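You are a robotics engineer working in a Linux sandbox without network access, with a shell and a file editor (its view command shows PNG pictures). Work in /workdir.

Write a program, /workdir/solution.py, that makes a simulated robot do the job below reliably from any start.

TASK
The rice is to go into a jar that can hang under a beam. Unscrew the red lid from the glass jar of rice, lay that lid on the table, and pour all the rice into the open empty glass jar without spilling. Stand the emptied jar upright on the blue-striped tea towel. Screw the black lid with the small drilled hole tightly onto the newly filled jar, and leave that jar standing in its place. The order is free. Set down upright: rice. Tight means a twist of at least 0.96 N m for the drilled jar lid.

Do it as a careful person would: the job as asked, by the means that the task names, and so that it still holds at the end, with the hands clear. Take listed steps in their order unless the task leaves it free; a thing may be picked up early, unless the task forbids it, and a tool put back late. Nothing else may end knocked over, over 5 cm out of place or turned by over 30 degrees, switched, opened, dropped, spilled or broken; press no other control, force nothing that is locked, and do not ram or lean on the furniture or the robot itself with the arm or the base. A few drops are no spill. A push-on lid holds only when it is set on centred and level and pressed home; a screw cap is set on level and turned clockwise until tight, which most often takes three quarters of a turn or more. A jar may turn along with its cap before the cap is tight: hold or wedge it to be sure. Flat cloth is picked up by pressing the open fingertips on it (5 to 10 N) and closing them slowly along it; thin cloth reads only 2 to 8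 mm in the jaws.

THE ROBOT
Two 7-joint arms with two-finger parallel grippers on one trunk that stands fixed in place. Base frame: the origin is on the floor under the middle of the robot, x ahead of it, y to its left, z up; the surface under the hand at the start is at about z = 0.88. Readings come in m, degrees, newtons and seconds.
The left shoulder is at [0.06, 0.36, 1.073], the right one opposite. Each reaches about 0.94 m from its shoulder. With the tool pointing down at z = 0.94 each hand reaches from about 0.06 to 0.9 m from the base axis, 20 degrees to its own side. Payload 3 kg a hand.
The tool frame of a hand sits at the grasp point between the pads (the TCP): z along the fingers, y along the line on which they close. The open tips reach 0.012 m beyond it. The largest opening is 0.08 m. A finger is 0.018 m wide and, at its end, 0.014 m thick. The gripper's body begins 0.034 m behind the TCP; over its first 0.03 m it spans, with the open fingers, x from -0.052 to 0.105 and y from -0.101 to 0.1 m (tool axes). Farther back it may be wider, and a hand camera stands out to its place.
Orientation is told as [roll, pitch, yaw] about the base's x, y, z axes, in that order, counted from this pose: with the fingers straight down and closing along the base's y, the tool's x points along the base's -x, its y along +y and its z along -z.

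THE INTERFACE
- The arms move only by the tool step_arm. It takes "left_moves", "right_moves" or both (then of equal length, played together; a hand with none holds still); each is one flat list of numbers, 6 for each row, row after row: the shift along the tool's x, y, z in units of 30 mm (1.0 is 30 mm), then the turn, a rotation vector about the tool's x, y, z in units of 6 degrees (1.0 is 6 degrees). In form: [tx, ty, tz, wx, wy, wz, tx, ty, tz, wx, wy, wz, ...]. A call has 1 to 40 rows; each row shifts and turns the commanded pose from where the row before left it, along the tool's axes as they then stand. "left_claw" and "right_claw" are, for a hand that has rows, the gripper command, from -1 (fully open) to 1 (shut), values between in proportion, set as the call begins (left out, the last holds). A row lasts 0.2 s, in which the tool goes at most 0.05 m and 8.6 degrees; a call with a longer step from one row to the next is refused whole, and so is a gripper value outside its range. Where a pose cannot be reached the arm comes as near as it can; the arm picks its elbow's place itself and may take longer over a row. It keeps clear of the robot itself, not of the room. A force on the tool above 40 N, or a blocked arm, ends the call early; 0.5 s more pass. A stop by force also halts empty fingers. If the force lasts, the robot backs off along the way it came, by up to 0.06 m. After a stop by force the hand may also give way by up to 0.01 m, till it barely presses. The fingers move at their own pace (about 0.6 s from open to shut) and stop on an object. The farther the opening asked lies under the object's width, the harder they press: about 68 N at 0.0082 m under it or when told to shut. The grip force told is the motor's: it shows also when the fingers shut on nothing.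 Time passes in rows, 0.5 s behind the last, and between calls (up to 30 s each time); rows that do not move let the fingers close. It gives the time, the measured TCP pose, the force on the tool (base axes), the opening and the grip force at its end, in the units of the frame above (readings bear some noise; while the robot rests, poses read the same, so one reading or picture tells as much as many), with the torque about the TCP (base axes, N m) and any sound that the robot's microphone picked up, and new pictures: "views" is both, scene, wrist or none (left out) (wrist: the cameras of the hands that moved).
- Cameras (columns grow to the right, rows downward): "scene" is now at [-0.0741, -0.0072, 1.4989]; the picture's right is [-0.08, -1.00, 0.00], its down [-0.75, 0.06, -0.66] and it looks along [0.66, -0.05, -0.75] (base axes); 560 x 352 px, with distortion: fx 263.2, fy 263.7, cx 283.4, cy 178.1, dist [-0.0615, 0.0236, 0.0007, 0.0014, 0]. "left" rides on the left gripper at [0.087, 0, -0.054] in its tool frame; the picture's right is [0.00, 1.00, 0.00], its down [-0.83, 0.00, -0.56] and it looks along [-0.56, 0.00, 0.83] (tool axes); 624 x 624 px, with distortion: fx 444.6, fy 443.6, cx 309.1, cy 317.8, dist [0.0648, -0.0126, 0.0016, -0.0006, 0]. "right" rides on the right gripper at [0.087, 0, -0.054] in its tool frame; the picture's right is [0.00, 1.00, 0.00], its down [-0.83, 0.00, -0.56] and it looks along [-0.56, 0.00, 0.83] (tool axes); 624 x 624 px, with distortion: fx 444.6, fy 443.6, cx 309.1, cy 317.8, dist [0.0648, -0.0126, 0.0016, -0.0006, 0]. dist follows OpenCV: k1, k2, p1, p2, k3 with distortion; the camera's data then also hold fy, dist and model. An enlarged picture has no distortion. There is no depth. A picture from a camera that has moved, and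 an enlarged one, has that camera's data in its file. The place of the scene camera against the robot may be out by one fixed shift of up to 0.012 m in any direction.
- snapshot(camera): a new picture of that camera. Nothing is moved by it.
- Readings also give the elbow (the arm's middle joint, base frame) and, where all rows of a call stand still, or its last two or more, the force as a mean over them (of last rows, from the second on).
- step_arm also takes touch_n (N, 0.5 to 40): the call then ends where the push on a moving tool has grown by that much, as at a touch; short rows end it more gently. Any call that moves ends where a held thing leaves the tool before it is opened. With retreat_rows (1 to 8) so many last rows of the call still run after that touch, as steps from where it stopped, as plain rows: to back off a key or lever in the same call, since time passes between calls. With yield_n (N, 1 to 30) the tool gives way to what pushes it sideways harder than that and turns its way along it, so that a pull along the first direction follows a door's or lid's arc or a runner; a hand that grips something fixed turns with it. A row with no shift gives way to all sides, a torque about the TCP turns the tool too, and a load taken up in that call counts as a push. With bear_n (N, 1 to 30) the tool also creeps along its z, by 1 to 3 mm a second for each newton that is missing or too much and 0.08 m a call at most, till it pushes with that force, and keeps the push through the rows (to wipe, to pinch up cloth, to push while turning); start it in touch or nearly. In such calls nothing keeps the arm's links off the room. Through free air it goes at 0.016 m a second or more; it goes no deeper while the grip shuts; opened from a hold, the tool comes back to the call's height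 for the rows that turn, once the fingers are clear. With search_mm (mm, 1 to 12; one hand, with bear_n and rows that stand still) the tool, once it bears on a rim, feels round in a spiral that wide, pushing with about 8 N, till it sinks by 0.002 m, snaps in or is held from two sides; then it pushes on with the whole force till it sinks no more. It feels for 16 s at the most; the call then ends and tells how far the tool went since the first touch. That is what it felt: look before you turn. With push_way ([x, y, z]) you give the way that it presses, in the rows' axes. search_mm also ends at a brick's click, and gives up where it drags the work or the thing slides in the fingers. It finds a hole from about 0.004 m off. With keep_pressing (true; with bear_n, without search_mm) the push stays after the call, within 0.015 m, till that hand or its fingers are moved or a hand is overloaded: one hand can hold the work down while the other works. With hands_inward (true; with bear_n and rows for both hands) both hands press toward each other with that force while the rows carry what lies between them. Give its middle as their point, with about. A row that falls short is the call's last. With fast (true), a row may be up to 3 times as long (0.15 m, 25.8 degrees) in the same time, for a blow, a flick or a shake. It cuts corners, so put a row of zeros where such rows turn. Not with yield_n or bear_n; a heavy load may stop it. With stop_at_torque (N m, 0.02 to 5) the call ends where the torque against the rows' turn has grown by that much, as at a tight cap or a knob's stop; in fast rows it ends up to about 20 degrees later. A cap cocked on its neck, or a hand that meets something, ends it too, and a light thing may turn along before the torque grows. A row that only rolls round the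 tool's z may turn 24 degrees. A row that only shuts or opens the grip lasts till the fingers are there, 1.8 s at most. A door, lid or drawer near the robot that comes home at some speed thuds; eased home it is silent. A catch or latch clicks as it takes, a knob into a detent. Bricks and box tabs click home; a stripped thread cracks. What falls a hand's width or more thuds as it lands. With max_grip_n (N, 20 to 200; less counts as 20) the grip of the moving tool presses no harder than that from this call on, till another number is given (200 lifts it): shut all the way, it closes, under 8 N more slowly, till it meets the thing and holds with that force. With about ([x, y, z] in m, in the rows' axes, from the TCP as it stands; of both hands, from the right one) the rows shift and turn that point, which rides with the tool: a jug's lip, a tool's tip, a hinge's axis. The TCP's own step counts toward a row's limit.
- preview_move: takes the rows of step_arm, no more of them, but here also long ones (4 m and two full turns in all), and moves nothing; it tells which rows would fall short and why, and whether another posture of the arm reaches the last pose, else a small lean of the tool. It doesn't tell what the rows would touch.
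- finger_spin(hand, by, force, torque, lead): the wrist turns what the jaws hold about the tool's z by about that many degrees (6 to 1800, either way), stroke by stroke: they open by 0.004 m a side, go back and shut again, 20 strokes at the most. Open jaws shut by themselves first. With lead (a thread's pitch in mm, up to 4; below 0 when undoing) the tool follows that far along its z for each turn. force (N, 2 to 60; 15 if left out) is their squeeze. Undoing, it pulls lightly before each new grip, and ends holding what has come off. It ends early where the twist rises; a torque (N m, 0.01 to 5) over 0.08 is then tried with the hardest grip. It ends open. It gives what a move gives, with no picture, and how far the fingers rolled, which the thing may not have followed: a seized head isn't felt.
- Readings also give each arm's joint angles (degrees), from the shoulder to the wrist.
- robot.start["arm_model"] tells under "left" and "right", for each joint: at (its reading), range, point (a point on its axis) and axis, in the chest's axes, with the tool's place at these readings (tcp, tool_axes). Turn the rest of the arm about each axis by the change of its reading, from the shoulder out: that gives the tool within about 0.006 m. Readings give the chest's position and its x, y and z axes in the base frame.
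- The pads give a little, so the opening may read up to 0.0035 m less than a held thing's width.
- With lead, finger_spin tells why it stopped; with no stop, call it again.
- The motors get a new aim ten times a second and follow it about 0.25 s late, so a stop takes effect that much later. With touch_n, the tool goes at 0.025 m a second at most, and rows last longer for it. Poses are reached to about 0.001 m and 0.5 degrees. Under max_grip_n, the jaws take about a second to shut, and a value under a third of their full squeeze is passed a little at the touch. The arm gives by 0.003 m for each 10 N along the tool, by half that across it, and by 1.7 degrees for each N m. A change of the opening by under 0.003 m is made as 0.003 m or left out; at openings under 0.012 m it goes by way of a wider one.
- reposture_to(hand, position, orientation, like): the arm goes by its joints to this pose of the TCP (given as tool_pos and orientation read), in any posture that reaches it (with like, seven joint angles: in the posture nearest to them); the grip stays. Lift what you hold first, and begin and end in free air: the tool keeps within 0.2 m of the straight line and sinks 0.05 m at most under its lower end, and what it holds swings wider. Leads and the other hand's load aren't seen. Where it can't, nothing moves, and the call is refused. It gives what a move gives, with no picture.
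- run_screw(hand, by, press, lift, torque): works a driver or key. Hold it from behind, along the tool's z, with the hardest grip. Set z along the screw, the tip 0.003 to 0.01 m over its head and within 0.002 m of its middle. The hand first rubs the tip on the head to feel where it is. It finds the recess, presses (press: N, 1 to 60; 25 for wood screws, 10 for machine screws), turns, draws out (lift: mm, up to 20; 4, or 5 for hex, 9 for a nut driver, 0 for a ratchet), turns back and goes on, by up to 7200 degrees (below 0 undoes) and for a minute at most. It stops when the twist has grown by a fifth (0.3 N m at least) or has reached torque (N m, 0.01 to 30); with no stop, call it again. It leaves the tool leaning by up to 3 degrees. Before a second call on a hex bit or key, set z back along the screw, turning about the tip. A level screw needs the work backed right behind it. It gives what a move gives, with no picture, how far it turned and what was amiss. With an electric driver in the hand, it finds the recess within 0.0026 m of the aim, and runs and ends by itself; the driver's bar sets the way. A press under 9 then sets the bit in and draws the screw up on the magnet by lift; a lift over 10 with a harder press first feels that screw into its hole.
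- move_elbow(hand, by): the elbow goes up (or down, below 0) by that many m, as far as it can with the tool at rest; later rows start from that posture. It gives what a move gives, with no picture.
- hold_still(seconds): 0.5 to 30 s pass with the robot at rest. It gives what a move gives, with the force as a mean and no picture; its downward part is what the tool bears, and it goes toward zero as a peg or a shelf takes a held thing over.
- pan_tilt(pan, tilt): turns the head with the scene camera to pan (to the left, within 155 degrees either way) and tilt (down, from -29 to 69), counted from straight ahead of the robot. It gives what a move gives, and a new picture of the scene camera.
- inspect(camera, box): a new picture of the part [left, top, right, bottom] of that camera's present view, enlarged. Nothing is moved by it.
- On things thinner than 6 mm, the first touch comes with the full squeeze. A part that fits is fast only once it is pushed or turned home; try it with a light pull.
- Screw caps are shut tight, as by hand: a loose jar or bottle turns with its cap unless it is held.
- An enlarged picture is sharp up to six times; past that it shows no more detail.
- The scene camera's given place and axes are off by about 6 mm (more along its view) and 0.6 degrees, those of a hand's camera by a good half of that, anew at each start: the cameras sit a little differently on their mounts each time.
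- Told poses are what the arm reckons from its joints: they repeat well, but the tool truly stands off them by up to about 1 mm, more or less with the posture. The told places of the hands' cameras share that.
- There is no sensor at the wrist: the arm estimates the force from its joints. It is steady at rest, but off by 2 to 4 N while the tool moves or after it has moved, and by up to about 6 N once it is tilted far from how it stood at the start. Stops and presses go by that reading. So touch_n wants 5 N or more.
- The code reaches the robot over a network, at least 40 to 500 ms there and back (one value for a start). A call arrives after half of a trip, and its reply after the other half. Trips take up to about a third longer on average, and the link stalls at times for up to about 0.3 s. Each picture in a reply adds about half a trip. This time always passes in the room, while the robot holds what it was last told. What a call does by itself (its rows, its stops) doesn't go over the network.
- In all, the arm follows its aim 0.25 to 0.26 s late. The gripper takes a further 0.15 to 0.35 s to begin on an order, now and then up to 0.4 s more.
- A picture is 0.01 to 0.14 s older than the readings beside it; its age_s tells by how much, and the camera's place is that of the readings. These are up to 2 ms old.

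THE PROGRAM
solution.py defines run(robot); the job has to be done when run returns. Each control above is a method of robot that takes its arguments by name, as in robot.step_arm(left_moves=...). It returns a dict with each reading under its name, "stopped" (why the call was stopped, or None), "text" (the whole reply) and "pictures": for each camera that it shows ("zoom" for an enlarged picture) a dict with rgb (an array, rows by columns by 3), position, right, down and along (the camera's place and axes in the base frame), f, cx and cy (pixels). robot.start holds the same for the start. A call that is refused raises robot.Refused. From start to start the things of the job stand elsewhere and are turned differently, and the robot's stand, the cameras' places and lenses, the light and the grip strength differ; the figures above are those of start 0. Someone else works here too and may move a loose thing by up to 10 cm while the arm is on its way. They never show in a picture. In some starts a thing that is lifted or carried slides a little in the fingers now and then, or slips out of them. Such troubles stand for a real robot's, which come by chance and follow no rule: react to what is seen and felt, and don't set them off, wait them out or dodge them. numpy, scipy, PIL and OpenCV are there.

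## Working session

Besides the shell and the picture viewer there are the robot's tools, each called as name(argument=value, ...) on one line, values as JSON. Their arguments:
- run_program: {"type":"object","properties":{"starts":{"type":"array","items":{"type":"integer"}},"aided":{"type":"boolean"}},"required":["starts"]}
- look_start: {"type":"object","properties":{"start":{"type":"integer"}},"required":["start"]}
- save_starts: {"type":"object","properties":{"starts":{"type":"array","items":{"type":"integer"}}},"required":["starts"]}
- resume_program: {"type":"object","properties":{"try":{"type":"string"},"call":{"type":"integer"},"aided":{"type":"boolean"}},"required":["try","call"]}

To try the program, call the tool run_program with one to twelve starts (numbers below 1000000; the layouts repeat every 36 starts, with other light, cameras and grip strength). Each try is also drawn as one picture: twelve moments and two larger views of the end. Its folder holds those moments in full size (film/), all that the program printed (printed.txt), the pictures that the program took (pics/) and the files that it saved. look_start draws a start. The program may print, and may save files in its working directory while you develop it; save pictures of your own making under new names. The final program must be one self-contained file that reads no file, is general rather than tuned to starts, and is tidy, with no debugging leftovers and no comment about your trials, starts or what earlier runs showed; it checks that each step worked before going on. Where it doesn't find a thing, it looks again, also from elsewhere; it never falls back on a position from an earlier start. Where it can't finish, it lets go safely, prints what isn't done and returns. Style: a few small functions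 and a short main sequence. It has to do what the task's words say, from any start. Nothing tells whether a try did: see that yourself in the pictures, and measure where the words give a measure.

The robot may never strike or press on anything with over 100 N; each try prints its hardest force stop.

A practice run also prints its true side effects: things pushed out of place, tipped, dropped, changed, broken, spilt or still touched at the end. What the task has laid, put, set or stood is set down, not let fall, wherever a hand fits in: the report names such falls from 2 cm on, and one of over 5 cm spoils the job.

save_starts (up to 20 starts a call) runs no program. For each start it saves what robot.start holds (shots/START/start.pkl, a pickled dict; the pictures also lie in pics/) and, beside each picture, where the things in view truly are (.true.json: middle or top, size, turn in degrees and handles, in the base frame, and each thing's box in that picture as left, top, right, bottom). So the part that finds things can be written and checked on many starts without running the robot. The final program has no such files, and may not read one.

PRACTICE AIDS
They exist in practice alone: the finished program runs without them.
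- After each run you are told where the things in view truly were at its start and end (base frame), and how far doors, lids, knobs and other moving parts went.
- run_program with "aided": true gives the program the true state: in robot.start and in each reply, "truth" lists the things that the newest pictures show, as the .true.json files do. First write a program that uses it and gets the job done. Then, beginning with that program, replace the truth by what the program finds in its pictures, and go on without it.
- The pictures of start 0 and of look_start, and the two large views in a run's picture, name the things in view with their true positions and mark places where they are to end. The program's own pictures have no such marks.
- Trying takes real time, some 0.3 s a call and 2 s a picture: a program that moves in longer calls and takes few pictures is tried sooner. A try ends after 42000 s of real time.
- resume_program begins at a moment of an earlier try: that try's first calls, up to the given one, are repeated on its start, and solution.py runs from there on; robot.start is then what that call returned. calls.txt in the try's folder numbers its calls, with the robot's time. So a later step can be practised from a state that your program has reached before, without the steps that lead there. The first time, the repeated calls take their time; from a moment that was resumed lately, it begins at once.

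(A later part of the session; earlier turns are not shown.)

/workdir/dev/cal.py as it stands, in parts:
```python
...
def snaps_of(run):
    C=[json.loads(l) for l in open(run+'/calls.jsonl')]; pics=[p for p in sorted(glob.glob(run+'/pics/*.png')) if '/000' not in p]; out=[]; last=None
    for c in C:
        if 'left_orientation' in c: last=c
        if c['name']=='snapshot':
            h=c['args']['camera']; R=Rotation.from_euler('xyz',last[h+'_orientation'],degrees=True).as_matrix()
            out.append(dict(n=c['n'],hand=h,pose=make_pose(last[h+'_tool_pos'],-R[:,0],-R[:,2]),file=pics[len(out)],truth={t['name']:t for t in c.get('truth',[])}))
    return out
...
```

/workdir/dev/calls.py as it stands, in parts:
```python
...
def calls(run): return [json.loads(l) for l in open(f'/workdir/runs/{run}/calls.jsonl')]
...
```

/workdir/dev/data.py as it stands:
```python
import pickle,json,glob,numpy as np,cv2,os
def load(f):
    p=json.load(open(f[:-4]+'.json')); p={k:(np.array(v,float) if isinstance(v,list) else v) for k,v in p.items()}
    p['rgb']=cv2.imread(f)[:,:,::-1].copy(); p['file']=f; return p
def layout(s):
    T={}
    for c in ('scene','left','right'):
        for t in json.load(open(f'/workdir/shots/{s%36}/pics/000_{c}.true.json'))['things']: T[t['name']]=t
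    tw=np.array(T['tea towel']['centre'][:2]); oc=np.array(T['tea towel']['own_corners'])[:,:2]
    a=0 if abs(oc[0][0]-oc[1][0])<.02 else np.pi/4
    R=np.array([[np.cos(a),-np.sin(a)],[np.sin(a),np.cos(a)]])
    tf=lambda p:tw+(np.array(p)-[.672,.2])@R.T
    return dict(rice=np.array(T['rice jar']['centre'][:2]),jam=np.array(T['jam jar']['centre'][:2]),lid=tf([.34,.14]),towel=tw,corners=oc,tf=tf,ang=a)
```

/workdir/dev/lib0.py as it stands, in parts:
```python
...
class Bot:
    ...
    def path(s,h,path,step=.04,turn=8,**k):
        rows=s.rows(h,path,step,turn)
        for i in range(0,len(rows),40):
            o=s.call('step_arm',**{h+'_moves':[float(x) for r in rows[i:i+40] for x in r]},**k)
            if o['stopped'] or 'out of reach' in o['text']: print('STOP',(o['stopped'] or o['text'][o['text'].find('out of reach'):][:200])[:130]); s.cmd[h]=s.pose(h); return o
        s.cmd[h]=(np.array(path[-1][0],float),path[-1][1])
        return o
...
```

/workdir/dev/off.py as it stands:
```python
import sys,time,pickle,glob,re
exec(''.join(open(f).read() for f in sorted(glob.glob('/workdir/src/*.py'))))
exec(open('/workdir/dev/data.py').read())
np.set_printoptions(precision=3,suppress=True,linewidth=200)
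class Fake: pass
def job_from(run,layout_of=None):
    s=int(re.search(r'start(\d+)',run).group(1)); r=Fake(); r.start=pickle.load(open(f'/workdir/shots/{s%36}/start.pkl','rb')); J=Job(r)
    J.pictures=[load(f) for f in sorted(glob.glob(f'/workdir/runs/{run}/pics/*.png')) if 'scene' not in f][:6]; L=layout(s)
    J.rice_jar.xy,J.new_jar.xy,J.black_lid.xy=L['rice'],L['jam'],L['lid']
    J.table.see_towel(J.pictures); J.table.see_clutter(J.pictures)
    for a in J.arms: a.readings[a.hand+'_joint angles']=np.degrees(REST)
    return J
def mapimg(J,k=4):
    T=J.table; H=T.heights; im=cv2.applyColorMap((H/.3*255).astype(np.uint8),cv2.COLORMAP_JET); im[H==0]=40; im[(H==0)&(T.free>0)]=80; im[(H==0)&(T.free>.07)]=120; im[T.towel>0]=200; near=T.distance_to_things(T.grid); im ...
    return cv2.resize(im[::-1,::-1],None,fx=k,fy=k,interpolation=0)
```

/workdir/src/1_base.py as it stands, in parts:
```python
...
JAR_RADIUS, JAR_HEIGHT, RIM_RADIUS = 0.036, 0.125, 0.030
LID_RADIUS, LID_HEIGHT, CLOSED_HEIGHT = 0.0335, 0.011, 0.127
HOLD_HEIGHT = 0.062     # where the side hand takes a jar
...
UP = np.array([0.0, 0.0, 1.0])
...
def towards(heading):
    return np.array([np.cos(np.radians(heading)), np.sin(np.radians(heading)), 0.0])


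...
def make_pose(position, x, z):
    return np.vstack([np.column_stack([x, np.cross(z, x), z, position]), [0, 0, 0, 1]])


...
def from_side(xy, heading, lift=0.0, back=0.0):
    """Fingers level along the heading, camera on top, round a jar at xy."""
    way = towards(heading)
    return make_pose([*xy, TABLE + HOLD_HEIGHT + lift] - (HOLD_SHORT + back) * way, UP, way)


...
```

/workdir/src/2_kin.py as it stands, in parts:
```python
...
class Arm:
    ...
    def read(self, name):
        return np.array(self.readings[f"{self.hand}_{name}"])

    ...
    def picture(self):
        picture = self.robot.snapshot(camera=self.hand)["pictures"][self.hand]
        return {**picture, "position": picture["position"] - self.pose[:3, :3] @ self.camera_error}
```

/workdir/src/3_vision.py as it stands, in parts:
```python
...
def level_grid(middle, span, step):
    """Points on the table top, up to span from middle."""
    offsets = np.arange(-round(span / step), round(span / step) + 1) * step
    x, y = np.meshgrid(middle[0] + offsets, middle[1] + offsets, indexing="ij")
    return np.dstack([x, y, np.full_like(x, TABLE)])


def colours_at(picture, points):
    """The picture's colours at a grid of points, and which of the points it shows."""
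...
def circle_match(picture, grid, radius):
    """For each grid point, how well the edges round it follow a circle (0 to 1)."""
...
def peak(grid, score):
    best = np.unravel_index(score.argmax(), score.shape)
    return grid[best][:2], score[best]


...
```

View /workdir/dev/v.png

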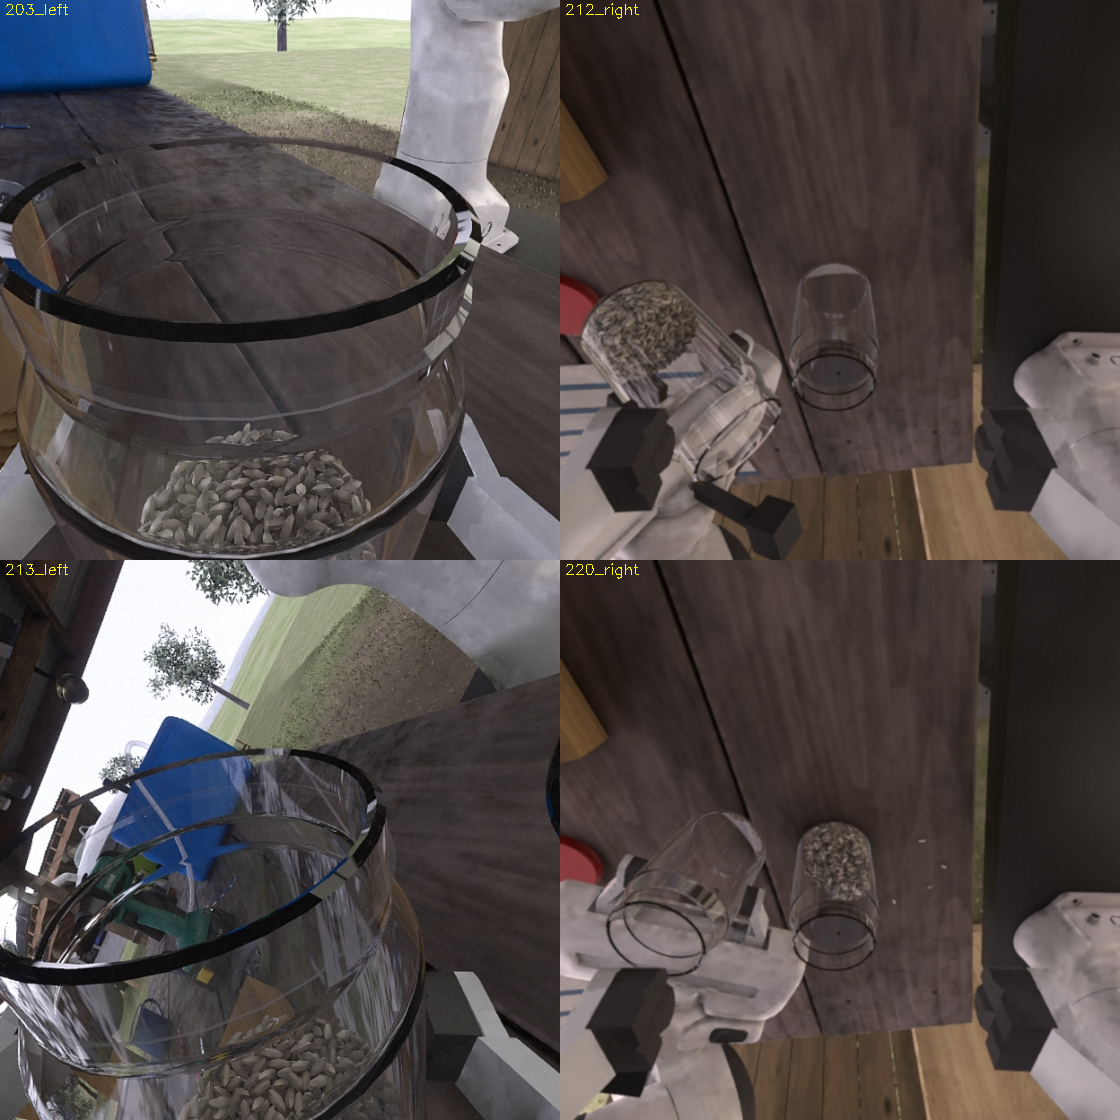

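```bash
cd /workdir; cat > dev/slides.py <<'E'
import json,glob,sys,numpy as np
from scipy.spatial.transform import Rotation
np.set_printoptions(precision=1,suppress=True,linewidth=200)
for run in sorted(r for a in sys.argv[1:] for r in glob.glob(f'/workdir/runs/{a}*')):
    try: C=[json.loads(l) for l in open(run+'/calls.jsonl')]
    except FileNotFoundError: continue
    last={}; carried=0; t0=0
    for c in C:
        if 'left_tool_pos' not in c: continue
        T={t['name']:t for t in c.get('truth',[]) or []}
        for h in('left','right'):
            R=Rotation.from_euler('xyz',c[h+'_orientation'],degrees=True).as_matrix()*[-1,1,-1]
            for n,t in T.items():
                if 'jar' not in n: continue
                d=R.T@(np.array(t['centre'])-c[h+'_tool_pos'])*1e3; key=(h,n)
                if not(.055<c[h+'_width']<.077) or np.linalg.norm(d)>65 or (abs(R[2,2])>.7 and 'lid' not in n and d[2]>60) or (abs(R[2,2])<.7 and 'lid' in n) or ('lid' in n and np.linalg.norm(d)>20): last.pop(key,None); continue
                ht=np.degrees(np.arccos(np.clip(R[2,0] if abs(R[2,2])<.7 else -R[2,2],-1,1))); dt=t.get('tilt',0)-ht
                if key in last and (np.abs(d-last[key][0]).max()>2.6 or abs(dt-last[key][1])>3):
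                    print(run[-11:],c['n'],c['name'][:8],'t',round(c['t']),h,n,'d',last[key][0],'->',d,'dtilt %.0f->%.0f at %.0f'%(last[key][1],dt,ht),'w %.1f->%.1f'%(last[key][2]*1e3,c[h+'_width']*1e3),'z',c[h+'_tool_pos'][2])
                last[key]=(d,dt,c[h+'_width'])
E
python3 dev/slides.py 01 02 03 | cut -c1-190; python3 - <<'E'
import json
C=[json.loads(l) for l in open('/workdir/runs/031_start65/calls.jsonl')]
print([t for t in C[178]['truth'] if t['name']=='rice jar'])
E
```

```text
017_start40 130 step_arm t 242 left rice jar d [0.2 0.  3.3] -> [ 3.2 -0.1  3.4] dtilt -0->0 at 150 w 70.4->70.1 z 1.0847
017_start40 176 repostur t 336 left drilled jar lid d [-0.3  0.   9.6] -> [-0.3 -0.1 12.6] dtilt 0->0 at 1 w 66.6->65.9 z 1.3616
017_start40 179 repostur t 339 left drilled jar lid d [-0.1 -0.1 12.2] -> [-0.1  0.7 16.7] dtilt -0->-0 at 0 w 65.9->65.9 z 1.3607
023_start41 213 step_arm t 410 left jam jar d [ 0.6 -0.4  4.4] -> [ 0.1 -0.7  5.1] dtilt 1->11 at 3 w 70.6->70.6 z 0.9481
023_start41 213 step_arm t 410 right drilled jar lid d [-0.5 -0.4  6.7] -> [-1.1 -0.4  7.4] dtilt 0->10 at 4 w 68.3->68.3 z 1.0153
023_start41 234 repostur t 444 right drilled jar lid d [-1.5 -0.4  6.9] -> [-1.1  0.2  6.8] dtilt 12->-7 at 17 w 68.3->68.3 z 1.1647
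023_start41 236 repostur t 447 right drilled jar lid d [-1.1  0.1  6.7] -> [-0.8  0.3  6.6] dtilt -6->4 at 19 w 68.3->68.3 z 1.4044
023_start41 237 repostur t 449 right drilled jar lid d [-0.8  0.3  6.6] -> [-0.7  0.9  6.8] dtilt 4->11 at 2 w 68.3->68.3 z 1.3568
023_start41 239 repostur t 450 right drilled jar lid d [-0.7  0.9  6.8] -> [-1.1 -0.   6.7] dtilt 11->15 at 10 w 68.3->68.3 z 1.4434
023_start41 240 repostur t 452 right drilled jar lid d [-1.1 -0.   6.7] -> [-1.8  0.1  6.6] dtilt 15->11 at 23 w 68.3->68.3 z 1.5277
023_start41 242 repostur t 455 right drilled jar lid d [-0.9 -0.1  7. ] -> [-1.4  0.2  6.5] dtilt 9->14 at 0 w 68.3->68.3 z 1.3405
023_start41 244 repostur t 459 right drilled jar lid d [-1.4  0.2  6.5] -> [-0.8  0.3  6.6] dtilt 14->8 at 26 w 68.3->68.3 z 1.482
023_start41 251 repostur t 469 right drilled jar lid d [-0.5  0.2  7.1] -> [-1.1 -0.2  7. ] dtilt 14->9 at 44 w 68.3->68.3 z 1.4416
023_start41 252 repostur t 471 right drilled jar lid d [-1.1 -0.2  7. ] -> [-2.   0.1  6.6] dtilt 9->1 at 23 w 68.3->68.3 z 1.2584
023_start41 253 repostur t 473 right drilled jar lid d [-2.   0.1  6.6] -> [-1.  -0.6  6.7] dtilt 1->14 at 0 w 68.3->68.3 z 1.0307
023_start41 270 repostur t 496 right drilled jar lid d [-1.7 -0.6  5.7] -> [-1.6 -0.7  5.8] dtilt 14->-6 at 13 w 68.3->68.3 z 1.152
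023_start41 271 repostur t 498 right drilled jar lid d [-1.6 -0.7  5.8] -> [-1.7 -0.1  5.2] dtilt -6->-9 at 20 w 68.3->68.3 z 1.2964
023_start41 272 repostur t 499 right drilled jar lid d [-1.7 -0.1  5.2] -> [-2.1  0.3  5.9] dtilt -9->4 at 27 w 68.3->68.3 z 1.4256
023_start41 273 repostur t 501 right drilled jar lid d [-2.1  0.3  5.9] -> [-1.2  0.2  5.6] dtilt 4->13 at 19 w 68.3->68.3 z 1.4072
023_start41 274 repostur t 502 right drilled jar lid d [-1.2  0.2  5.6] -> [-0.9  0.8  4.8] dtilt 13->18 at 11 w 68.3->68.3 z 1.3837
023_start41 283 repostur t 514 right drilled jar lid d [-1.2 -0.6  5.2] -> [-2.2 -0.1  5.6] dtilt 19->-9 at 24 w 68.3->68.3 z 1.4138
023_start41 284 repostur t 516 right drilled jar lid d [-2.2 -0.1  5.6] -> [-2.  -0.1  5.3] dtilt -9->19 at 0 w 68.3->68.3 z 1.0313
023_start41 287 repostur t 520 right drilled jar lid d [-1.3  0.   5.6] -> [-2.1 -0.   5.3] dtilt 19->10 at 8 w 68.3->68.3 z 1.1134
023_start41 289 repostur t 523 right drilled jar lid d [-1.   0.3  5.6] -> [-1.2  0.1  5.5] dtilt 12->17 at 23 w 68.3->68.3 z 1.2617
023_start41 311 repostur t 552 right drilled jar lid d [-0.8  0.5  5.2] -> [-1.7  0.2  5.5] dtilt 13->17 at 10 w 68.3->68.3 z 1.4431
023_start41 312 repostur t 553 right drilled jar lid d [-1.7  0.2  5.5] -> [-1.2  0.3  4.9] dtilt 17->13 at 23 w 68.3->68.3 z 1.5273
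023_start41 314 repostur t 556 right drilled jar lid d [-1.   0.2  5.1] -> [-1.7  0.1  5. ] dtilt 11->17 at 0 w 68.3->68.3 z 1.34
023_start41 316 repostur t 560 right drilled jar lid d [-1.7  0.1  5. ] -> [-1.8 -0.2  5.2] dtilt 17->9 at 26 w 68.3->68.3 z 1.4814
023_start41 347 repostur t 605 right drilled jar lid d [-1.2  0.   2.4] -> [-1.  -0.4  2.8] dtilt 12->5 at 25 w 68.3->68.3 z 1.5023
023_start41 353 step_arm t 617 right drilled jar lid d [-0.5  0.2  2.7] -> [-0.6  0.5  0.6] dtilt 11->5 at 2 w 68.3->68.3 z 1.0076
023_start41 354 step_arm t 620 right drilled jar lid d [-0.6  0.5  0.6] -> [-1.3 -0.2  0.6] dtilt 5->0 at 4 w 68.3->68.3 z 1.0065
023_start41 355 step_arm t 622 right drilled jar lid d [-1.3 -0.2  0.6] -> [-1.4 -0.   0.9] dtilt 0->-5 at 5 w 68.3->68.3 z 1.0048
023_start42 126 step_arm t 245 left rice jar d [ 0.9 -1.   3.5] -> [ 7.9 -0.8  4.3] dtilt 0->0 at 150 w 68.4->68.1 z 1.0852
023_start42 175 step_arm t 357 left jam jar d [0.6 0.  3.7] -> [ 1.  -0.1  7.9] dtilt 0->16 at 2 w 69.4->68.4 z 0.9481
023_start42 175 step_arm t 357 right drilled jar lid d [-0.6  0.3  7. ] -> [-3.  -0.2  7.3] dtilt 0->15 at 3 w 68.4->68.4 z 1.0152
023_start42 178 step_arm t 366 right drilled jar lid d [-2.1 -0.2  7.3] -> [-3.3  0.8  5.7] dtilt 15->21 at 3 w 68.4->68.4 z 1.0127
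023_start42 189 repostur t 383 right drilled jar lid d [-2.1  0.3  6. ] -> [-2.1  0.4  6.4] dtilt 20->5 at 10 w 68.4->68.1 z 1.1917
023_start42 191 repostur t 387 right drilled jar lid d [-1.5 -0.2  6.3] -> [-2.  -0.9  6.1] dtilt 6->20 at 10 w 68.1->68.1 z 1.3707
023_start42 194 repostur t 391 right drilled jar lid d [-2.7  0.1  6.4] -> [-2.2 -0.3  6.4] dtilt 19->23 at 10 w 68.1->68.1 z 1.4439
023_start42 195 repostur t 393 right drilled jar lid d [-2.2 -0.3  6.4] -> [-2.2  0.4  6.2] dtilt 23->18 at 23 w 68.1->68.1 z 1.5274
023_start42 197 repostur t 396 right drilled jar lid d [-1.9 -0.4  6.8] -> [-2.2 -0.2  6.1] dtilt 16->23 at 0 w 68.1->68.1 z 1.3401
023_start42 199 repostur t 400 right drilled jar lid d [-2.2 -0.2  6.1] -> [-2.6  0.1  6.8] dtilt 23->13 at 26 w 68.1->68.1 z 1.4829
023_start42 206 step_arm t 414 right drilled jar lid d [-1.  -0.4  6.9] -> [-1.3  0.2  7.3] dtilt 23->16 at 0 w 67.3->67.1 z 0.9043
023_start42 208 step_arm t 416 right drilled jar lid d [-1.6  0.2  6.9] -> [-1.4 -0.2  7.3] dtilt 16->11 at 0 w 67.1->67.1 z 0.9003
023_start42 209 step_arm t 418 right drilled jar lid d [-1.4 -0.2  7.3] -> [-1.6 -0.1  7.2] dtilt 11->4 at 0 w 67.1->66.8 z 0.8972
023_start42 327 step_arm t 628 right drilled jar lid d [ 0.4 -0.1  6.6] -> [ 0.2 -0.7 12.9] dtilt 0->-0 at 0 w 66.3->65.8 z 1.0439
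030_start42 117 step_arm t 222 left rice jar d [ 0.8 -0.   5.4] -> [-11.   -0.    5.8] dtilt 0->2 at 0 w 68.4->68.6 z 0.982
030_start42 126 step_arm t 254 left rice jar d [-11.    0.2   4.9] -> [-5.1 -0.2  5.3] dtilt 0->0 at 165 w 68.6->68.4 z 1.085
030_start42 132 step_arm t 276 left rice jar d [-6.2  0.1  5.7] -> [-10.3   0.    5.4] dtilt 1->2 at 0 w 68.4->68.4 z 0.9803
031_start51 198 step_arm t 414 right drilled jar lid d [-0.7  0.6  7.8] -> [-0.4  0.3  6.5] dtilt 4->0 at 1 w 67.4->67.0 z 1.0115
031_start65 171 step_arm t 336 left rice jar d [ 1.3 -0.   2.9] -> [-8.9  2.4  0.3] dtilt 0->-11 at 60 w 69.1->73.2 z 1.0295
031_start65 183 step_arm t 375 left rice jar d [-8.9  2.1  1. ] -> [-7.9  1.   0.3] dtilt -11->8 at 0 w 72.8->71.3 z 0.9819
[{'name': 'rice jar', 'centre': [0.43, 0.002, 1.059], 'size': [0.072, 0.072, 0.125], 'yaw': -113.0, 'tilt': 95, 'foot_top_z': [1.003, 1.115]}]
```

```bash
cd /workdir; cat > dev/lidcol.py <<'E'
exec(open('/workdir/dev/cal.py').read().split("if __name__")[0])
import os
for run in sorted(glob.glob('runs/0[1-9]*')):
    if not os.path.exists(run+'/calls.jsonl'): continue
    s=int(re.search(r'start(\d+)',run).group(1)); L=layout(s); out=[]
    try: S=snaps_of(run)
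    except Exception as e: continue
    for x in S:
        T=x['truth'].get('drilled jar lid')
        if not T or T['centre'][2]>.89: continue
        p=load(x['file']); g=level_grid(T['centre'][:2],.012,.002)+LID_HEIGHT*UP; c,sh=colours_at(p,g)
        if sh.all() and np.linalg.norm(p['position']-T['centre'])<.33 and np.linalg.norm(x['pose'][:2,3]-T['centre'][:2])<.13: out.append(c.reshape(-1,3).mean(0))
    if out: o=np.array(out); print(run[5:],len(o),'green %.0f-%.0f'%(o[:,1].min(),o[:,1].max()),'r/b %.2f-%.2f'%((o[:,0]/o[:,2]).min(),(o[:,0]/o[:,2]).max()),'r-1.15b max %.1f'%(o[:,0]-1.15*o[:,2]).max())
E
python3 dev/lidcol.py 2>&1 | tail -50
python3 - <<'E'
exec(open('/workdir/dev/off.py').read())
for s in range(36):
    L=layout(s); o=[]
    for c in('scene','left','right'):
        p=load(f'/workdir/shots/{s}/pics/000_{c}.png'); T=[t for t in json.load(open(f'/workdir/shots/{s}/pics/000_{c}.true.json'))['things'] if t['name']=='drilled jar lid']
        if T:
            col,sh=colours_at(p,level_grid(T[0]['centre'][:2],.008,.002)+LID_HEIGHT*UP)
            if sh.all(): m=np.median(col.reshape(-1,3),0); o.append('%s %3.0f %.2f'%(c[0],m[1],m[0]/m[2]))
    print(s,*o,end=' | ')
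E
```

```text
017_start37 7 green 26-38 r/b 1.00-1.07 r-1.15b max -2.7
017_start40 5 green 22-28 r/b 0.94-1.01 r-1.15b max -3.5
017_start41 5 green 22-28 r/b 0.88-0.95 r-1.15b max -4.7
023_start37 9 green 25-40 r/b 1.00-1.07 r-1.15b max -2.7
023_start41 5 green 22-30 r/b 0.88-0.96 r-1.15b max -4.6
023_start42 4 green 28-33 r/b 0.90-0.94 r-1.15b max -6.6
023_start45 5 green 26-37 r/b 0.95-1.03 r-1.15b max -4.5
030_start41 5 green 21-29 r/b 0.87-0.96 r-1.15b max -4.4
030_start42 5 green 34-57 r/b 0.93-1.09 r-1.15b max -3.2
030_start48 8 green 20-37 r/b 0.93-0.96 r-1.15b max -4.1
030_start54 20 green 29-45 r/b 0.94-1.00 r-1.15b max -4.6
030_start62 6 green 22-63 r/b 0.85-0.94 r-1.15b max -5.2
031_start39 12 green 25-45 r/b 0.85-0.96 r-1.15b max -5.2
031_start49 23 green 19-38 r/b 0.99-1.11 r-1.15b max -0.7
031_start51 12 green 20-52 r/b 0.90-0.99 r-1.15b max -4.6
031_start54 34 green 29-55 r/b 0.95-1.03 r-1.15b max -3.7
031_start65 13 green 20-34 r/b 0.95-1.16 r-1.15b max 0.1
031_start71 3 green 26-32 r/b 0.87-0.94 r-1.15b max -5.8
0 | 1 | 2 | 3 | 4 | 5 | 6 | 7 | 8 | 9 s  40 0.95 | 10 s  50 0.92 | 11 s  41 0.93 l  30 1.00 | 12 s  38 0.97 | 13 s  35 1.05 l  52 1.08 r  39 1.03 | 14 | 15 | 16 | 17 | 18 s  29 0.89 l  20 0.98 r  33 0.96 | 19 | 20 | 21 | 22 | 23 | 24 s  41 0.97 l  28 0.94 | 25 s  44 0.89 | 26 | 27 | 28 | 29 | 30 | 31 s  45 1.00 l  34 1.06 | 32 s  36 1.09 | 33 s  38 0.91 | 34 | 35 | 
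```

```bash
cd /workdir; cat dev/plan_all.py; grep -n -A14 "lay_lid" runs/031_start39/log.txt | cut -c1-170 | head -40; nproc
```

```text
exec(open('/workdir/dev/off.py').read())
def job_synth(s):
    r=Fake(); r.start=pickle.load(open(f'/workdir/shots/{s}/start.pkl','rb')); J=Job(r); L=layout(s); T=J.table
    J.rice_jar.xy,J.new_jar.xy,J.black_lid.xy=L['rice'],L['jam'],L['lid']
    a=L['ang']; R=np.array([[np.cos(a),-np.sin(a)],[np.sin(a),np.cos(a)]]); p=(T.grid[...,:2]-L['towel'])@R+[.672,.2]; H=np.zeros(p.shape[:2])
    box=lambda cx,cy,hx,hy:(abs(p[...,0]-cx)<hx)&(abs(p[...,1]-cy)<hy)
    for cx,cy,hx,hy,h in ((.54,-.21,.055,.105,.1),(.53,-.4,.05,.05,.05),(.56,-.586,.08,.08,.27),(.78,-.22,.06,.11,.08)): H[box(cx,cy,hx,hy)]=h
    T.set_clutter(H); tw=box(.672,.21,.18,.115); T.towel=inside(tw,.01); T.free=inside((H==0)&~tw&box(.57,-.15,.4,.49),.01)
    for a in J.arms: a.readings[a.hand+'_joint angles']=np.degrees(REST)
    return J
def solve(J,jar):
    out=''; w=J.plan_hold(jar)
    if not w:
        home=jar.xy
        for i,jar.xy in enumerate(J.table.free_spots(EASY_PLACE,8,[jar])):
            w=J.plan_hold(jar)
            if w: break
        spot=jar.xy; jar.xy=home; ok=[a.hand[0]+'%.0f'%p.cost for a in J.arms for room in [J.room(a,[jar],[REST])] for p in plan_set_down(plan_pick(room,jar,BY_NECK),room,[spot],BY_NECK)[:1]]; jar.xy=spot
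        out+=f' MOVE{i} {spot} {ok}'
    n=len(w); w=best(w,'') if w else None
    return w,out+' | '+('%s az %4d %4.1f (%d)'%(w[1].hand[0],heading_of(w[0].legs[0][0][:3,2]),w[0].cost,n) if w else 'NONE')
if __name__=='__main__':
  for s in map(int,sys.argv[1:]):
    J=job_synth(s); t=time.time(); w,out=solve(J,J.rice_jar)
    if w:
        holder=w[1]; J.rice_jar.xy=None; room=J.room(holder); plans=plan_set_down(plan_pour([Plan([w[0].legs[1][-1:]],[w[0].postures[1]])],room,J.new_jar.xy),room,J.table.towel_spots(),BY_SIDE)
        for i,p in enumerate(plans):
            v=J.plan_view(J.other(holder),J.new_jar,p)
            if v: break
        out+=' view %d/%d %s'%(i,len(plans),v and '%.1f'%v[0].cost)+' top z %.2f %.2f'%tuple(max(q[2,3] for q in p.legs[k])-.942 for k in (1,3))
        J.rice_jar.xy=p.legs[3][-1][:2,3]; J.rice_jar.top=JAR_HEIGHT
    print(f'{s:2d}',out,solve(J,J.new_jar)[1],'%.0fs'%(time.time()-t),flush=True)
29:118 t=209 lay_lid
30-118 t=209 carry right 
31-118 t=209   !! carry there is no clear way to set the red lid down 
32:118 t=209   !! lay_lid there is no clear way to set the red lid down 
33-118 t=209 withdraw
34-118 t=209 carry right 
35-119 t=214 set_down right
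36-120 t=218    right {'touch_n': 6} [0.7898, -0.3805, 0.8925] F [0.1, -0.2, -1.2] Tz -0.02 0.18 w 0.0676 g 68.3 ight hand): the force on the tool changed by as much as w
37-121 t=219    right {'touch_n': 6} [0.7898, -0.3806, 0.8925] F [-0.5, -0.7, 0.8] Tz -0.05 0.15 w 0.0676 g 68.0 ght hand): the force on the tool changed by as much as wa
38-122 t=221    moved jar lid [0.79, -0.382, 0.885] tilt 0  in right [1 1 8]
39-129 t=235    moved rice jar [0.701, -0.282, 0.942] tilt 0  in left [-3 -1  5]
40:134 t=245 lay_lid
41-134 t=245 shift red lid  
42-137 t=255 pick right red lid 
43-138 t=255   look right red lid [ 0.7898 -0.3816] shift 1.0 match 0.68 err [-0.2  0.4] tool [-0.4 -0. ]
44-140 t=259    right {'touch_n': 8} [0.7902, -0.3813, 0.8924] F [0.8, 1.3, -1.0] Tz 0.08 0.04 w 0.0796 g 0.0 
45-141 t=261 carry right 
46-142 t=263 set_down right
47-143 t=267    right {'touch_n': 6} [0.7899, -0.3803, 0.8925] F [0.8, -0.1, -2.0] Tz -0.03 0.09 w 0.0672 g 67.7 ight hand): the force on the tool changed by as much as w
48-144 t=268    right {'touch_n': 6} [0.7898, -0.3804, 0.8925] F [0.8, 0.2, -2.7] Tz -0.07 0.03 w 0.0672 g 68.0 ght hand): the force on the tool changed by as much as was
49-146 t=274 check red lid
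50-150 t=277   look right red lid [ 0.7898 -0.3804] shift 0.0 match 0.66 err [-0.2  0.6] tool [-0.6 -0.1]
51-150 t=277 pour
52-150 t=277 hold rice jar
53-150 t=277   plan_hold rice jar [ 0.7008 -0.2818] 12 [('left', -15, np.float64(52.8)), ('left', -15, np.float64(52.9))] 5s
54-159 t=295   look left rice jar [ 0.7003 -0.2818] shift 0.5 match 0.66 err [-0.7  0.2] tool [-0. -0.]
2
```

```bash
cd /workdir; cat > dev/inhand.py <<'E'
exec(open('/workdir/dev/cal.py').read().split("if __name__")[0])
def fit(picture,pose,verbose=False):
    fits=[]; grid=level_grid((0,0),0.045,0.0005)
    for roll in range(-18,19,3):
        hand=from_side((0,0),0); hand[:3,:3]=hand[:3,:3]@Rotation.from_euler('z',roll,degrees=True).as_matrix()
        upright=hand@np.linalg.inv(pose)
        view={**picture,'position':(upright@[*picture['position'],1])[:3],**{a:upright[:3,:3]@picture[a] for a in('right','down','along')}}
        for h in np.arange(.044,.078,.001):
            sc=circle_match(view,grid+(HOLD_HEIGHT+h)*UP,RIM_RADIUS)[78:103,84:97]
            xy,m=peak(grid[78:103,84:97],sc); fits.append((m,roll,h*1e3,*(xy*1e3)))
    return np.array(sorted(fits,reverse=True))
if __name__=='__main__':
  for run in sorted(r for a in sys.argv[1:] for r in glob.glob(f'/workdir/runs/{a}*')):
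    log=open(run+'/log.txt').read(); S={x['n']:x for x in snaps_of(run)}
    E={h:np.array(list(map(float,e.split())))/1e3 for h,e in zip(('left','right'),re.findall(r'camera_error \[(.*?)\]',log)[-2:])}
    for m in re.finditer(r'^(\d+) t=\d+ +rim_height (\S+)',log,re.M):
        x=S[int(m[1])]; p=load(x['file']); p['position']=p['position']-x['pose'][:3,:3]@E[x['hand']]; T=x['truth']['rice jar']; t0=time.time()
        F=fit(p,x['pose']); ht=np.degrees(np.arccos(x['pose'][2,0])); d=(np.linalg.inv(x['pose'])@[*T['centre'],1])[:3]*1e3
        print(run[-11:],x['file'][-13:-4],'tilt %.0f'%ht,'true',np.round(d,1),'%.0f'%(T['tilt']-ht),'old',m[2][:5],'fit',F[0],'| by roll',np.array([F[F[:,1]==r][0,0] for r in range(-18,19,6)]).round(2),'%.1fs'%(time.time()-t0))
E
python3 dev/inhand.py 030 031
```

```text
Traceback (most recent call last):
  File "/workdir/dev/inhand.py", line 17, in <module>
    x=S[int(m[1])]; p=load(x['file']); p['position']=p['position']-x['pose'][:3,:3]@E[x['hand']]; T=x['truth']['rice jar']; t0=time.time()
                                                                   ~~~~~~~~~~~~~~~~^~~~~~~~~~~~~
ValueError: matmul: Input operand 1 has a mismatch in its core dimension 0, with gufunc signature (n?,k),(k,m?)->(n?,m?) (size 2 is different from 3)
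```

```bash
cd /workdir; sed -i 's/E={h:np.array(list(map(float,e.split())))\/1e3/E={h:np.array((list(map(float,e.split()))+[0])[:3])\/1e3/' dev/inhand.py; python3 dev/inhand.py 030 031
```

```text
030_start41 /153_left tilt 0 true [ 0.2 -0.7  3. ] -0 old 0.064 fit [ 0.594  0.    64.    -2.5   -1.   ] | by roll [0.29 0.34 0.47 0.59 0.49 0.37 0.24] 3.6s
030_start41 /161_left tilt 60 true [0.1 0.1 3.5] 0 old 0.064 fit [ 0.724  0.    64.    -1.5   -2.   ] | by roll [0.22 0.34 0.47 0.72 0.5  0.41 0.33] 3.6s
030_start42 /142_left tilt 0 true [ 0.8 -0.   5.4] 0 old 0.064 fit [ 0.511  0.    64.     5.5    0.   ] | by roll [0.13 0.25 0.39 0.51 0.37 0.23 0.12] 3.6s
030_start42 /150_left tilt 60 true [-11.3   0.3   4.9] -0 old 0.052 fit [ 0.658  0.    52.     6.    -1.   ] | by roll [0.15 0.23 0.46 0.66 0.44 0.31 0.2 ] 3.6s
030_start48 /181_left tilt 0 true [0.9 0.9 3.9] -0 old 0.065 fit [ 0.559  0.    65.    -2.5    0.5  ] | by roll [0.22 0.36 0.44 0.56 0.42 0.29 0.22] 3.6s
030_start48 /189_left tilt 60 true [0.5 0.8 3.5] 0 old 0.066 fit [ 0.591  0.    66.    -5.     0.   ] | by roll [0.17 0.32 0.41 0.59 0.43 0.31 0.25] 3.6s
030_start62 /151_left tilt 0 true [ 1.5 -0.4  4.9] -0 old 0.064 fit [ 0.5  0.  64.   3.  -0.5] | by roll [0.19 0.28 0.4  0.5  0.44 0.28 0.12] 3.6s
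030_start62 /159_left tilt 60 true [ 1.5 -0.2  4.2] -0 old 0.065 fit [ 0.597  0.    65.     1.    -0.5  ] | by roll [0.15 0.3  0.38 0.6  0.42 0.29 0.23] 3.6s
031_start39 /209_left tilt 0 true [0.9 0.3 5.4] -0 old 0.064 fit [ 0.542  0.    64.     0.5    0.   ] | by roll [0.2  0.28 0.36 0.54 0.34 0.21 0.13] 3.6s
031_start39 /217_left tilt 60 true [0.5 0.4 4.3] 0 old 0.064 fit [ 0.489  0.    64.     1.    -1.   ] | by roll [0.25 0.36 0.46 0.49 0.39 0.3  0.21] 3.5s
031_start49 /237_left tilt 0 true [ 0.6 -0.1  5.9] -0 old 0.064 fit [ 0.645  0.    64.     2.5    0.5  ] | by roll [0.26 0.39 0.52 0.65 0.51 0.33 0.22] 3.5s
031_start49 /245_left tilt 60 true [0.5 0.4 5.8] -0 old 0.066 fit [ 0.552  0.    66.    -0.5   -0.5  ] | by roll [0.23 0.34 0.4  0.55 0.42 0.32 0.23] 3.5s
031_start51 /181_left tilt 0 true [ 0.8 -0.8  3.2] 0 old 0.065 fit [ 0.637  0.    65.    -3.5   -0.5  ] | by roll [0.26 0.29 0.38 0.64 0.42 0.29 0.15] 3.5s
031_start51 /191_left tilt 60 true [0.6 0.  2.9] -0 old 0.065 fit [ 0.619  0.    65.    -2.    -0.5  ] | by roll [0.15 0.24 0.37 0.62 0.4  0.29 0.22] 3.5s
031_start54 /321_left tilt 0 true [-0.3 -0.6  5.1] 1 old 0.063 fit [ 0.658  0.    63.     2.5    0.   ] | by roll [0.19 0.25 0.48 0.66 0.48 0.32 0.22] 3.5s
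031_start54 /328_left tilt 60 true [0.2 0.7 6.2] 0 old 0.065 fit [ 0.635  0.    65.    -2.5    0.   ] | by roll [0.12 0.17 0.33 0.64 0.36 0.26 0.24] 3.5s
031_start65 157_right tilt 0 true [ 0.9 -0.   2.8] 0 old 0.063 fit [ 0.792  0.    63.    -1.5   -0.5  ] | by roll [0.23 0.32 0.45 0.79 0.44 0.3  0.25] 3.5s
031_start65 /203_left tilt 0 true [1.3 0.4 2.2] -0 old 0.064 fit [ 0.676  0.    64.     1.     0.   ] | by roll [0.16 0.25 0.41 0.68 0.36 0.25 0.15] 3.5s
031_start65 /213_left tilt 60 true [-9.3  2.1  1.1] -11 old 0.049 fit [ 0.504 12.    53.     1.    -0.5  ] | by roll [0.1  0.1  0.16 0.28 0.47 0.5  0.26] 3.6s
031_start71 152_right tilt 0 true [ 0.4 -0.2  2.8] -0 old 0.062 fit [ 0.766  0.    62.     1.5    0.5  ] | by roll [0.2  0.29 0.39 0.77 0.38 0.3  0.19] 3.6s
031_start71 163_right tilt 60 true [0.8 0.5 2.6] 0 old 0.062 fit [ 0.672  0.    62.     1.5    0.5  ] | by roll [0.26 0.3  0.37 0.67 0.38 0.25 0.16] 3.6s
```

```bash
cd /workdir; cat > dev/inhand.py <<'E'
exec(open('/workdir/dev/cal.py').read().split("if __name__")[0])
def fit(picture,pose,step):
    fits=[]; grid=level_grid((0,0),0.042,step)+JAR_HEIGHT*UP; mid=(np.abs(grid[...,:2])<(.007,.0035)).all(2)
    for roll in range(-16,17,4):
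        for slid in np.arange(-.016,.021,.002):
            upright=from_side((0,0),0)@make_pose([slid,0,0],towards(roll),UP)@np.linalg.inv(pose)
            view={**picture,'position':(upright@[*picture['position'],1])[:3],**{a:upright[:3,:3]@picture[a] for a in('right','down','along')}}
            fits.append((circle_match(view,grid,RIM_RADIUS)[mid].max(),roll,slid*1e3))
    return np.array(sorted(fits,reverse=True))
if __name__=='__main__':
  for run in sorted(r for a in sys.argv[1:] for r in glob.glob(f'/workdir/runs/{a}*')):
    log=open(run+'/log.txt').read(); S={x['n']:x for x in snaps_of(run)}
    E={h:np.array((list(map(float,e.split()))+[0])[:3])/1e3 for h,e in zip(('left','right'),re.findall(r'camera_error \[(.*?)\]',log)[-2:])}
    for m in re.finditer(r'^(\d+) t=\d+ +(rim_height|slip) (\S+)',log,re.M):
        x=S[int(m[1])]; p=load(x['file']); p['position']=p['position']-x['pose'][:3,:3]@E[x['hand']]; T=x['truth']['rice jar']
        ht=np.degrees(np.arccos(x['pose'][2,0])); d=(np.linalg.inv(x['pose'])@[*T['centre'],1])[:3]*1e3; o=[]
        for step in(.0007,.001):
            t0=time.time(); F=fit(p,x['pose'],step); far=F[(abs(F[:,1]-F[0,1])>5)|(abs(F[:,2]-F[0,2])>5)][0]; o+=[F[0],'2nd %.2f'%far[0],'%.1fs'%(time.time()-t0)]
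        print(run[-11:],x['file'][-13:-4],'tilt %.0f'%ht,'true %.1f'%-d[0],'%.0f'%(T['tilt']-ht),*o)
E
python3 dev/inhand.py 030 031
cat > dev/grain.py <<'E'
exec(open('/workdir/dev/cal.py').read().split("if __name__")[0])
def grain(p,xy):
    g=level_grid(xy,.02,.0005); out=[]
    for h in(.005,.015,.025,.04):
        c,sh=colours_at(p,g+h*UP); L=np.log(c[...,1]+12); hp=cv2.GaussianBlur(L,(0,0),1)-cv2.GaussianBlur(L,(0,0),5); out.append(np.median(np.abs(hp)))
    return np.array(out)
crops=[]
for run in sorted(r for a in sys.argv[1:] for r in glob.glob(f'/workdir/runs/{a}*')):
    log=open(run+'/log.txt').read(); S=snaps_of(run); m=list(re.finditer(r'^(\d+) t=\d+ +rim_height',log,re.M))
    if not m: continue
    i=[k for k,x in enumerate(S) if x['n']==int(m[-1][1])][0]; a,b=S[i-1],S[i+1]; xy=a['truth']['jam jar']['centre'][:2]
    print(run[-11:],grain(load(a['file']),xy),grain(load(b['file']),xy))
    crops.append(np.vstack([colours_at(load(x['file']),level_grid(xy,.05,.0008)+.015*UP)[0] for x in(a,b)]))
cv2.imwrite('dev/v.png',np.hstack(crops)[...,::-1]*1.5)
E
python3 dev/grain.py 030 031
```

```text
030_start41 /153_left tilt 0 true -0.2 -0 [0.551 0.    0.   ] 2nd 0.49 0.8s [0.537 0.    0.   ] 2nd 0.45 0.5s
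030_start41 /161_left tilt 60 true -0.1 0 [0.671 0.    0.   ] 2nd 0.47 0.8s [0.678 0.    0.   ] 2nd 0.43 0.5s
030_start42 /142_left tilt 0 true -0.8 0 [0.443 0.    0.   ] 2nd 0.43 0.8s [0.437 0.    0.   ] 2nd 0.39 0.5s
030_start42 /150_left tilt 60 true 11.3 -0 [ 0.662  0.    12.   ] 2nd 0.39 0.8s [ 0.641  0.    12.   ] 2nd 0.41 0.5s
030_start48 /181_left tilt 0 true -0.9 -0 [ 0.559  0.    -4.   ] 2nd 0.46 0.8s [ 0.541  0.    -4.   ] 2nd 0.43 0.5s
030_start48 /189_left tilt 60 true -0.5 0 [ 0.489  0.    -2.   ] 2nd 0.44 0.8s [ 0.482  0.    -2.   ] 2nd 0.37 0.5s
030_start62 /151_left tilt 0 true -1.5 -0 [ 0.457  0.    14.   ] 2nd 0.44 0.8s [ 0.4  0.  -2. ] 2nd 0.39 0.5s
030_start62 /159_left tilt 60 true -1.5 -0 [ 0.569  0.    -2.   ] 2nd 0.42 0.8s [ 0.518  0.    -4.   ] 2nd 0.38 0.5s
031_start39 /209_left tilt 0 true -0.9 -0 [0.488 0.    0.   ] 2nd 0.40 0.8s [0.445 0.    0.   ] 2nd 0.34 0.5s
031_start39 /217_left tilt 60 true -0.5 0 [0.449 0.    0.   ] 2nd 0.41 0.8s [0.428 0.    0.   ] 2nd 0.32 0.5s
031_start49 /237_left tilt 0 true -0.6 -0 [0.587 0.    0.   ] 2nd 0.54 0.8s [0.585 0.    0.   ] 2nd 0.49 0.5s
031_start49 /245_left tilt 60 true -0.5 -0 [ 0.506  0.    -2.   ] 2nd 0.39 0.8s [ 0.455  0.    -2.   ] 2nd 0.35 0.5s
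031_start51 /181_left tilt 0 true -0.8 0 [ 0.599  0.    -2.   ] 2nd 0.42 0.8s [ 0.6  0.  -2. ] 2nd 0.42 0.5s
031_start51 /191_left tilt 60 true -0.6 -0 [ 0.584  0.    -2.   ] 2nd 0.41 0.8s [ 0.506  0.    -2.   ] 2nd 0.31 0.5s
031_start54 /321_left tilt 0 true 0.3 1 [0.635 0.    0.   ] 2nd 0.53 0.8s [0.598 0.    0.   ] 2nd 0.46 0.5s
031_start54 /328_left tilt 60 true -0.2 0 [ 0.64  0.   -2.  ] 2nd 0.37 0.8s [ 0.604  0.    -2.   ] 2nd 0.33 0.5s
031_start65 157_right tilt 0 true -0.9 0 [0.756 0.    0.   ] 2nd 0.45 0.8s [0.71 0.   0.  ] 2nd 0.41 0.5s
031_start65 /203_left tilt 0 true -1.3 -0 [ 0.603  0.    -2.   ] 2nd 0.41 0.8s [ 0.579 -4.    -2.   ] 2nd 0.48 0.5s
031_start65 /213_left tilt 60 true 9.3 -11 [ 0.515  8.    12.   ] 2nd 0.35 0.8s [ 0.502  8.    10.   ] 2nd 0.36 0.5s
031_start71 152_right tilt 0 true -0.4 -0 [0.66 0.   0.  ] 2nd 0.40 0.8s [0.615 0.    0.   ] 2nd 0.32 0.5s
031_start71 163_right tilt 60 true -0.8 0 [0.596 0.    0.   ] 2nd 0.38 0.8s [0.569 0.    0.   ] 2nd 0.31 0.5s
030_start41 [0.029 0.028 0.027 0.029] [0.049 0.052 0.058 0.051]
030_start42 [0.012 0.013 0.015 0.015] [0.071 0.074 0.077 0.065]
030_start48 [0.02  0.017 0.019 0.02 ] [0.085 0.08  0.079 0.069]
030_start62 [0.011 0.01  0.012 0.016] [0.057 0.065 0.066 0.066]
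031_start39 [0.017 0.019 0.022 0.033] [0.089 0.088 0.087 0.093]
031_start49 [0.014 0.014 0.016 0.022] [0.076 0.084 0.09  0.091]
031_start51 [0.015 0.014 0.014 0.015] [0.088 0.094 0.091 0.079]
031_start54 [0.012 0.013 0.014 0.018] [0.079 0.071 0.066 0.063]
031_start65 [0.011 0.011 0.013 0.017] [0.088 0.089 0.086 0.087]
031_start71 [0.015 0.016 0.016 0.02 ] [0.068 0.066 0.062 0.057][ WARN:0@0.922] global loadsave.cpp:1063 imwrite_ Unsupported depth image for selected encoder is fallbacked to CV_8U.
```

View /workdir/dev/v.png

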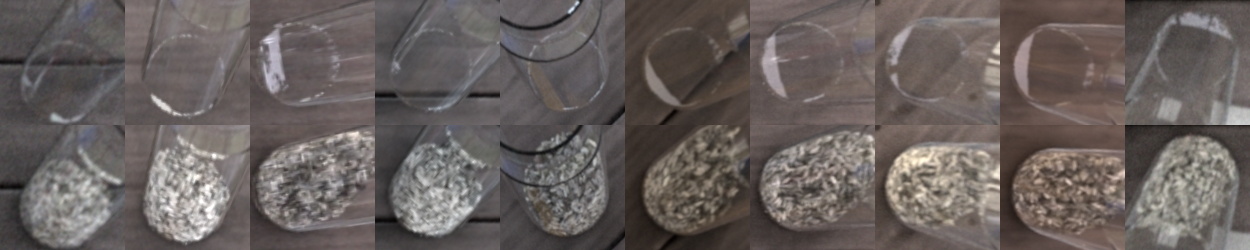

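```bash
cd /workdir; cat > dev/rimview.py <<'E'
exec(open('/workdir/dev/cal.py').read().split("if __name__")[0])
def samples(runs):
  for run in sorted(r for a in runs for r in glob.glob(f'/workdir/runs/{a}*')):
    log=open(run+'/log.txt').read(); S={x['n']:x for x in snaps_of(run)}
    E={h:np.array((list(map(float,e.split()))+[0])[:3])/1e3 for h,e in zip(('left','right'),re.findall(r'camera_error \[(.*?)\]',log)[-2:])}
    for m in re.finditer(r'^(\d+) t=\d+ +(rim_height|slip) (\S+)',log,re.M):
        x=S[int(m[1])]; p=load(x['file']); p['position']=p['position']-x['pose'][:3,:3]@E[x['hand']]; T=x['truth']['rice jar']
        ht=np.degrees(np.arccos(x['pose'][2,0])); d=(np.linalg.inv(x['pose'])@[*T['centre'],1])[:3]
        yield run[-11:]+x['file'][-14:-4],p,x['pose'],ht,d,T['tilt']-ht
if __name__=='__main__':
  out=[]
  for name,p,pose,ht,d,roll in samples(sys.argv[1:]):
    if ht<30: continue
    a=np.linspace(0,2*np.pi,240)[None]; r=np.arange(.02,.04,.0002)[:,None]
    pts=np.dstack([d[0]+.0625+0*a*r,d[1]+r*np.sin(a),d[2]+r*np.cos(a)])@pose[:3,:3].T+pose[:3,3]
    c=colours_at(p,pts)[0]; c[[42,54],::8]=(255,0,0); out.append(c)
  out=out[:10]; cv2.imwrite('dev/v.png',cv2.resize(np.vstack([np.hstack(out[i:i+2]) for i in range(0,10,2)])[...,::-1]*1.4,None,fx=2,fy=2).clip(0,255).astype(np.uint8))
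E
python3 dev/rimview.py 030 031
```

```text
(no output)
```

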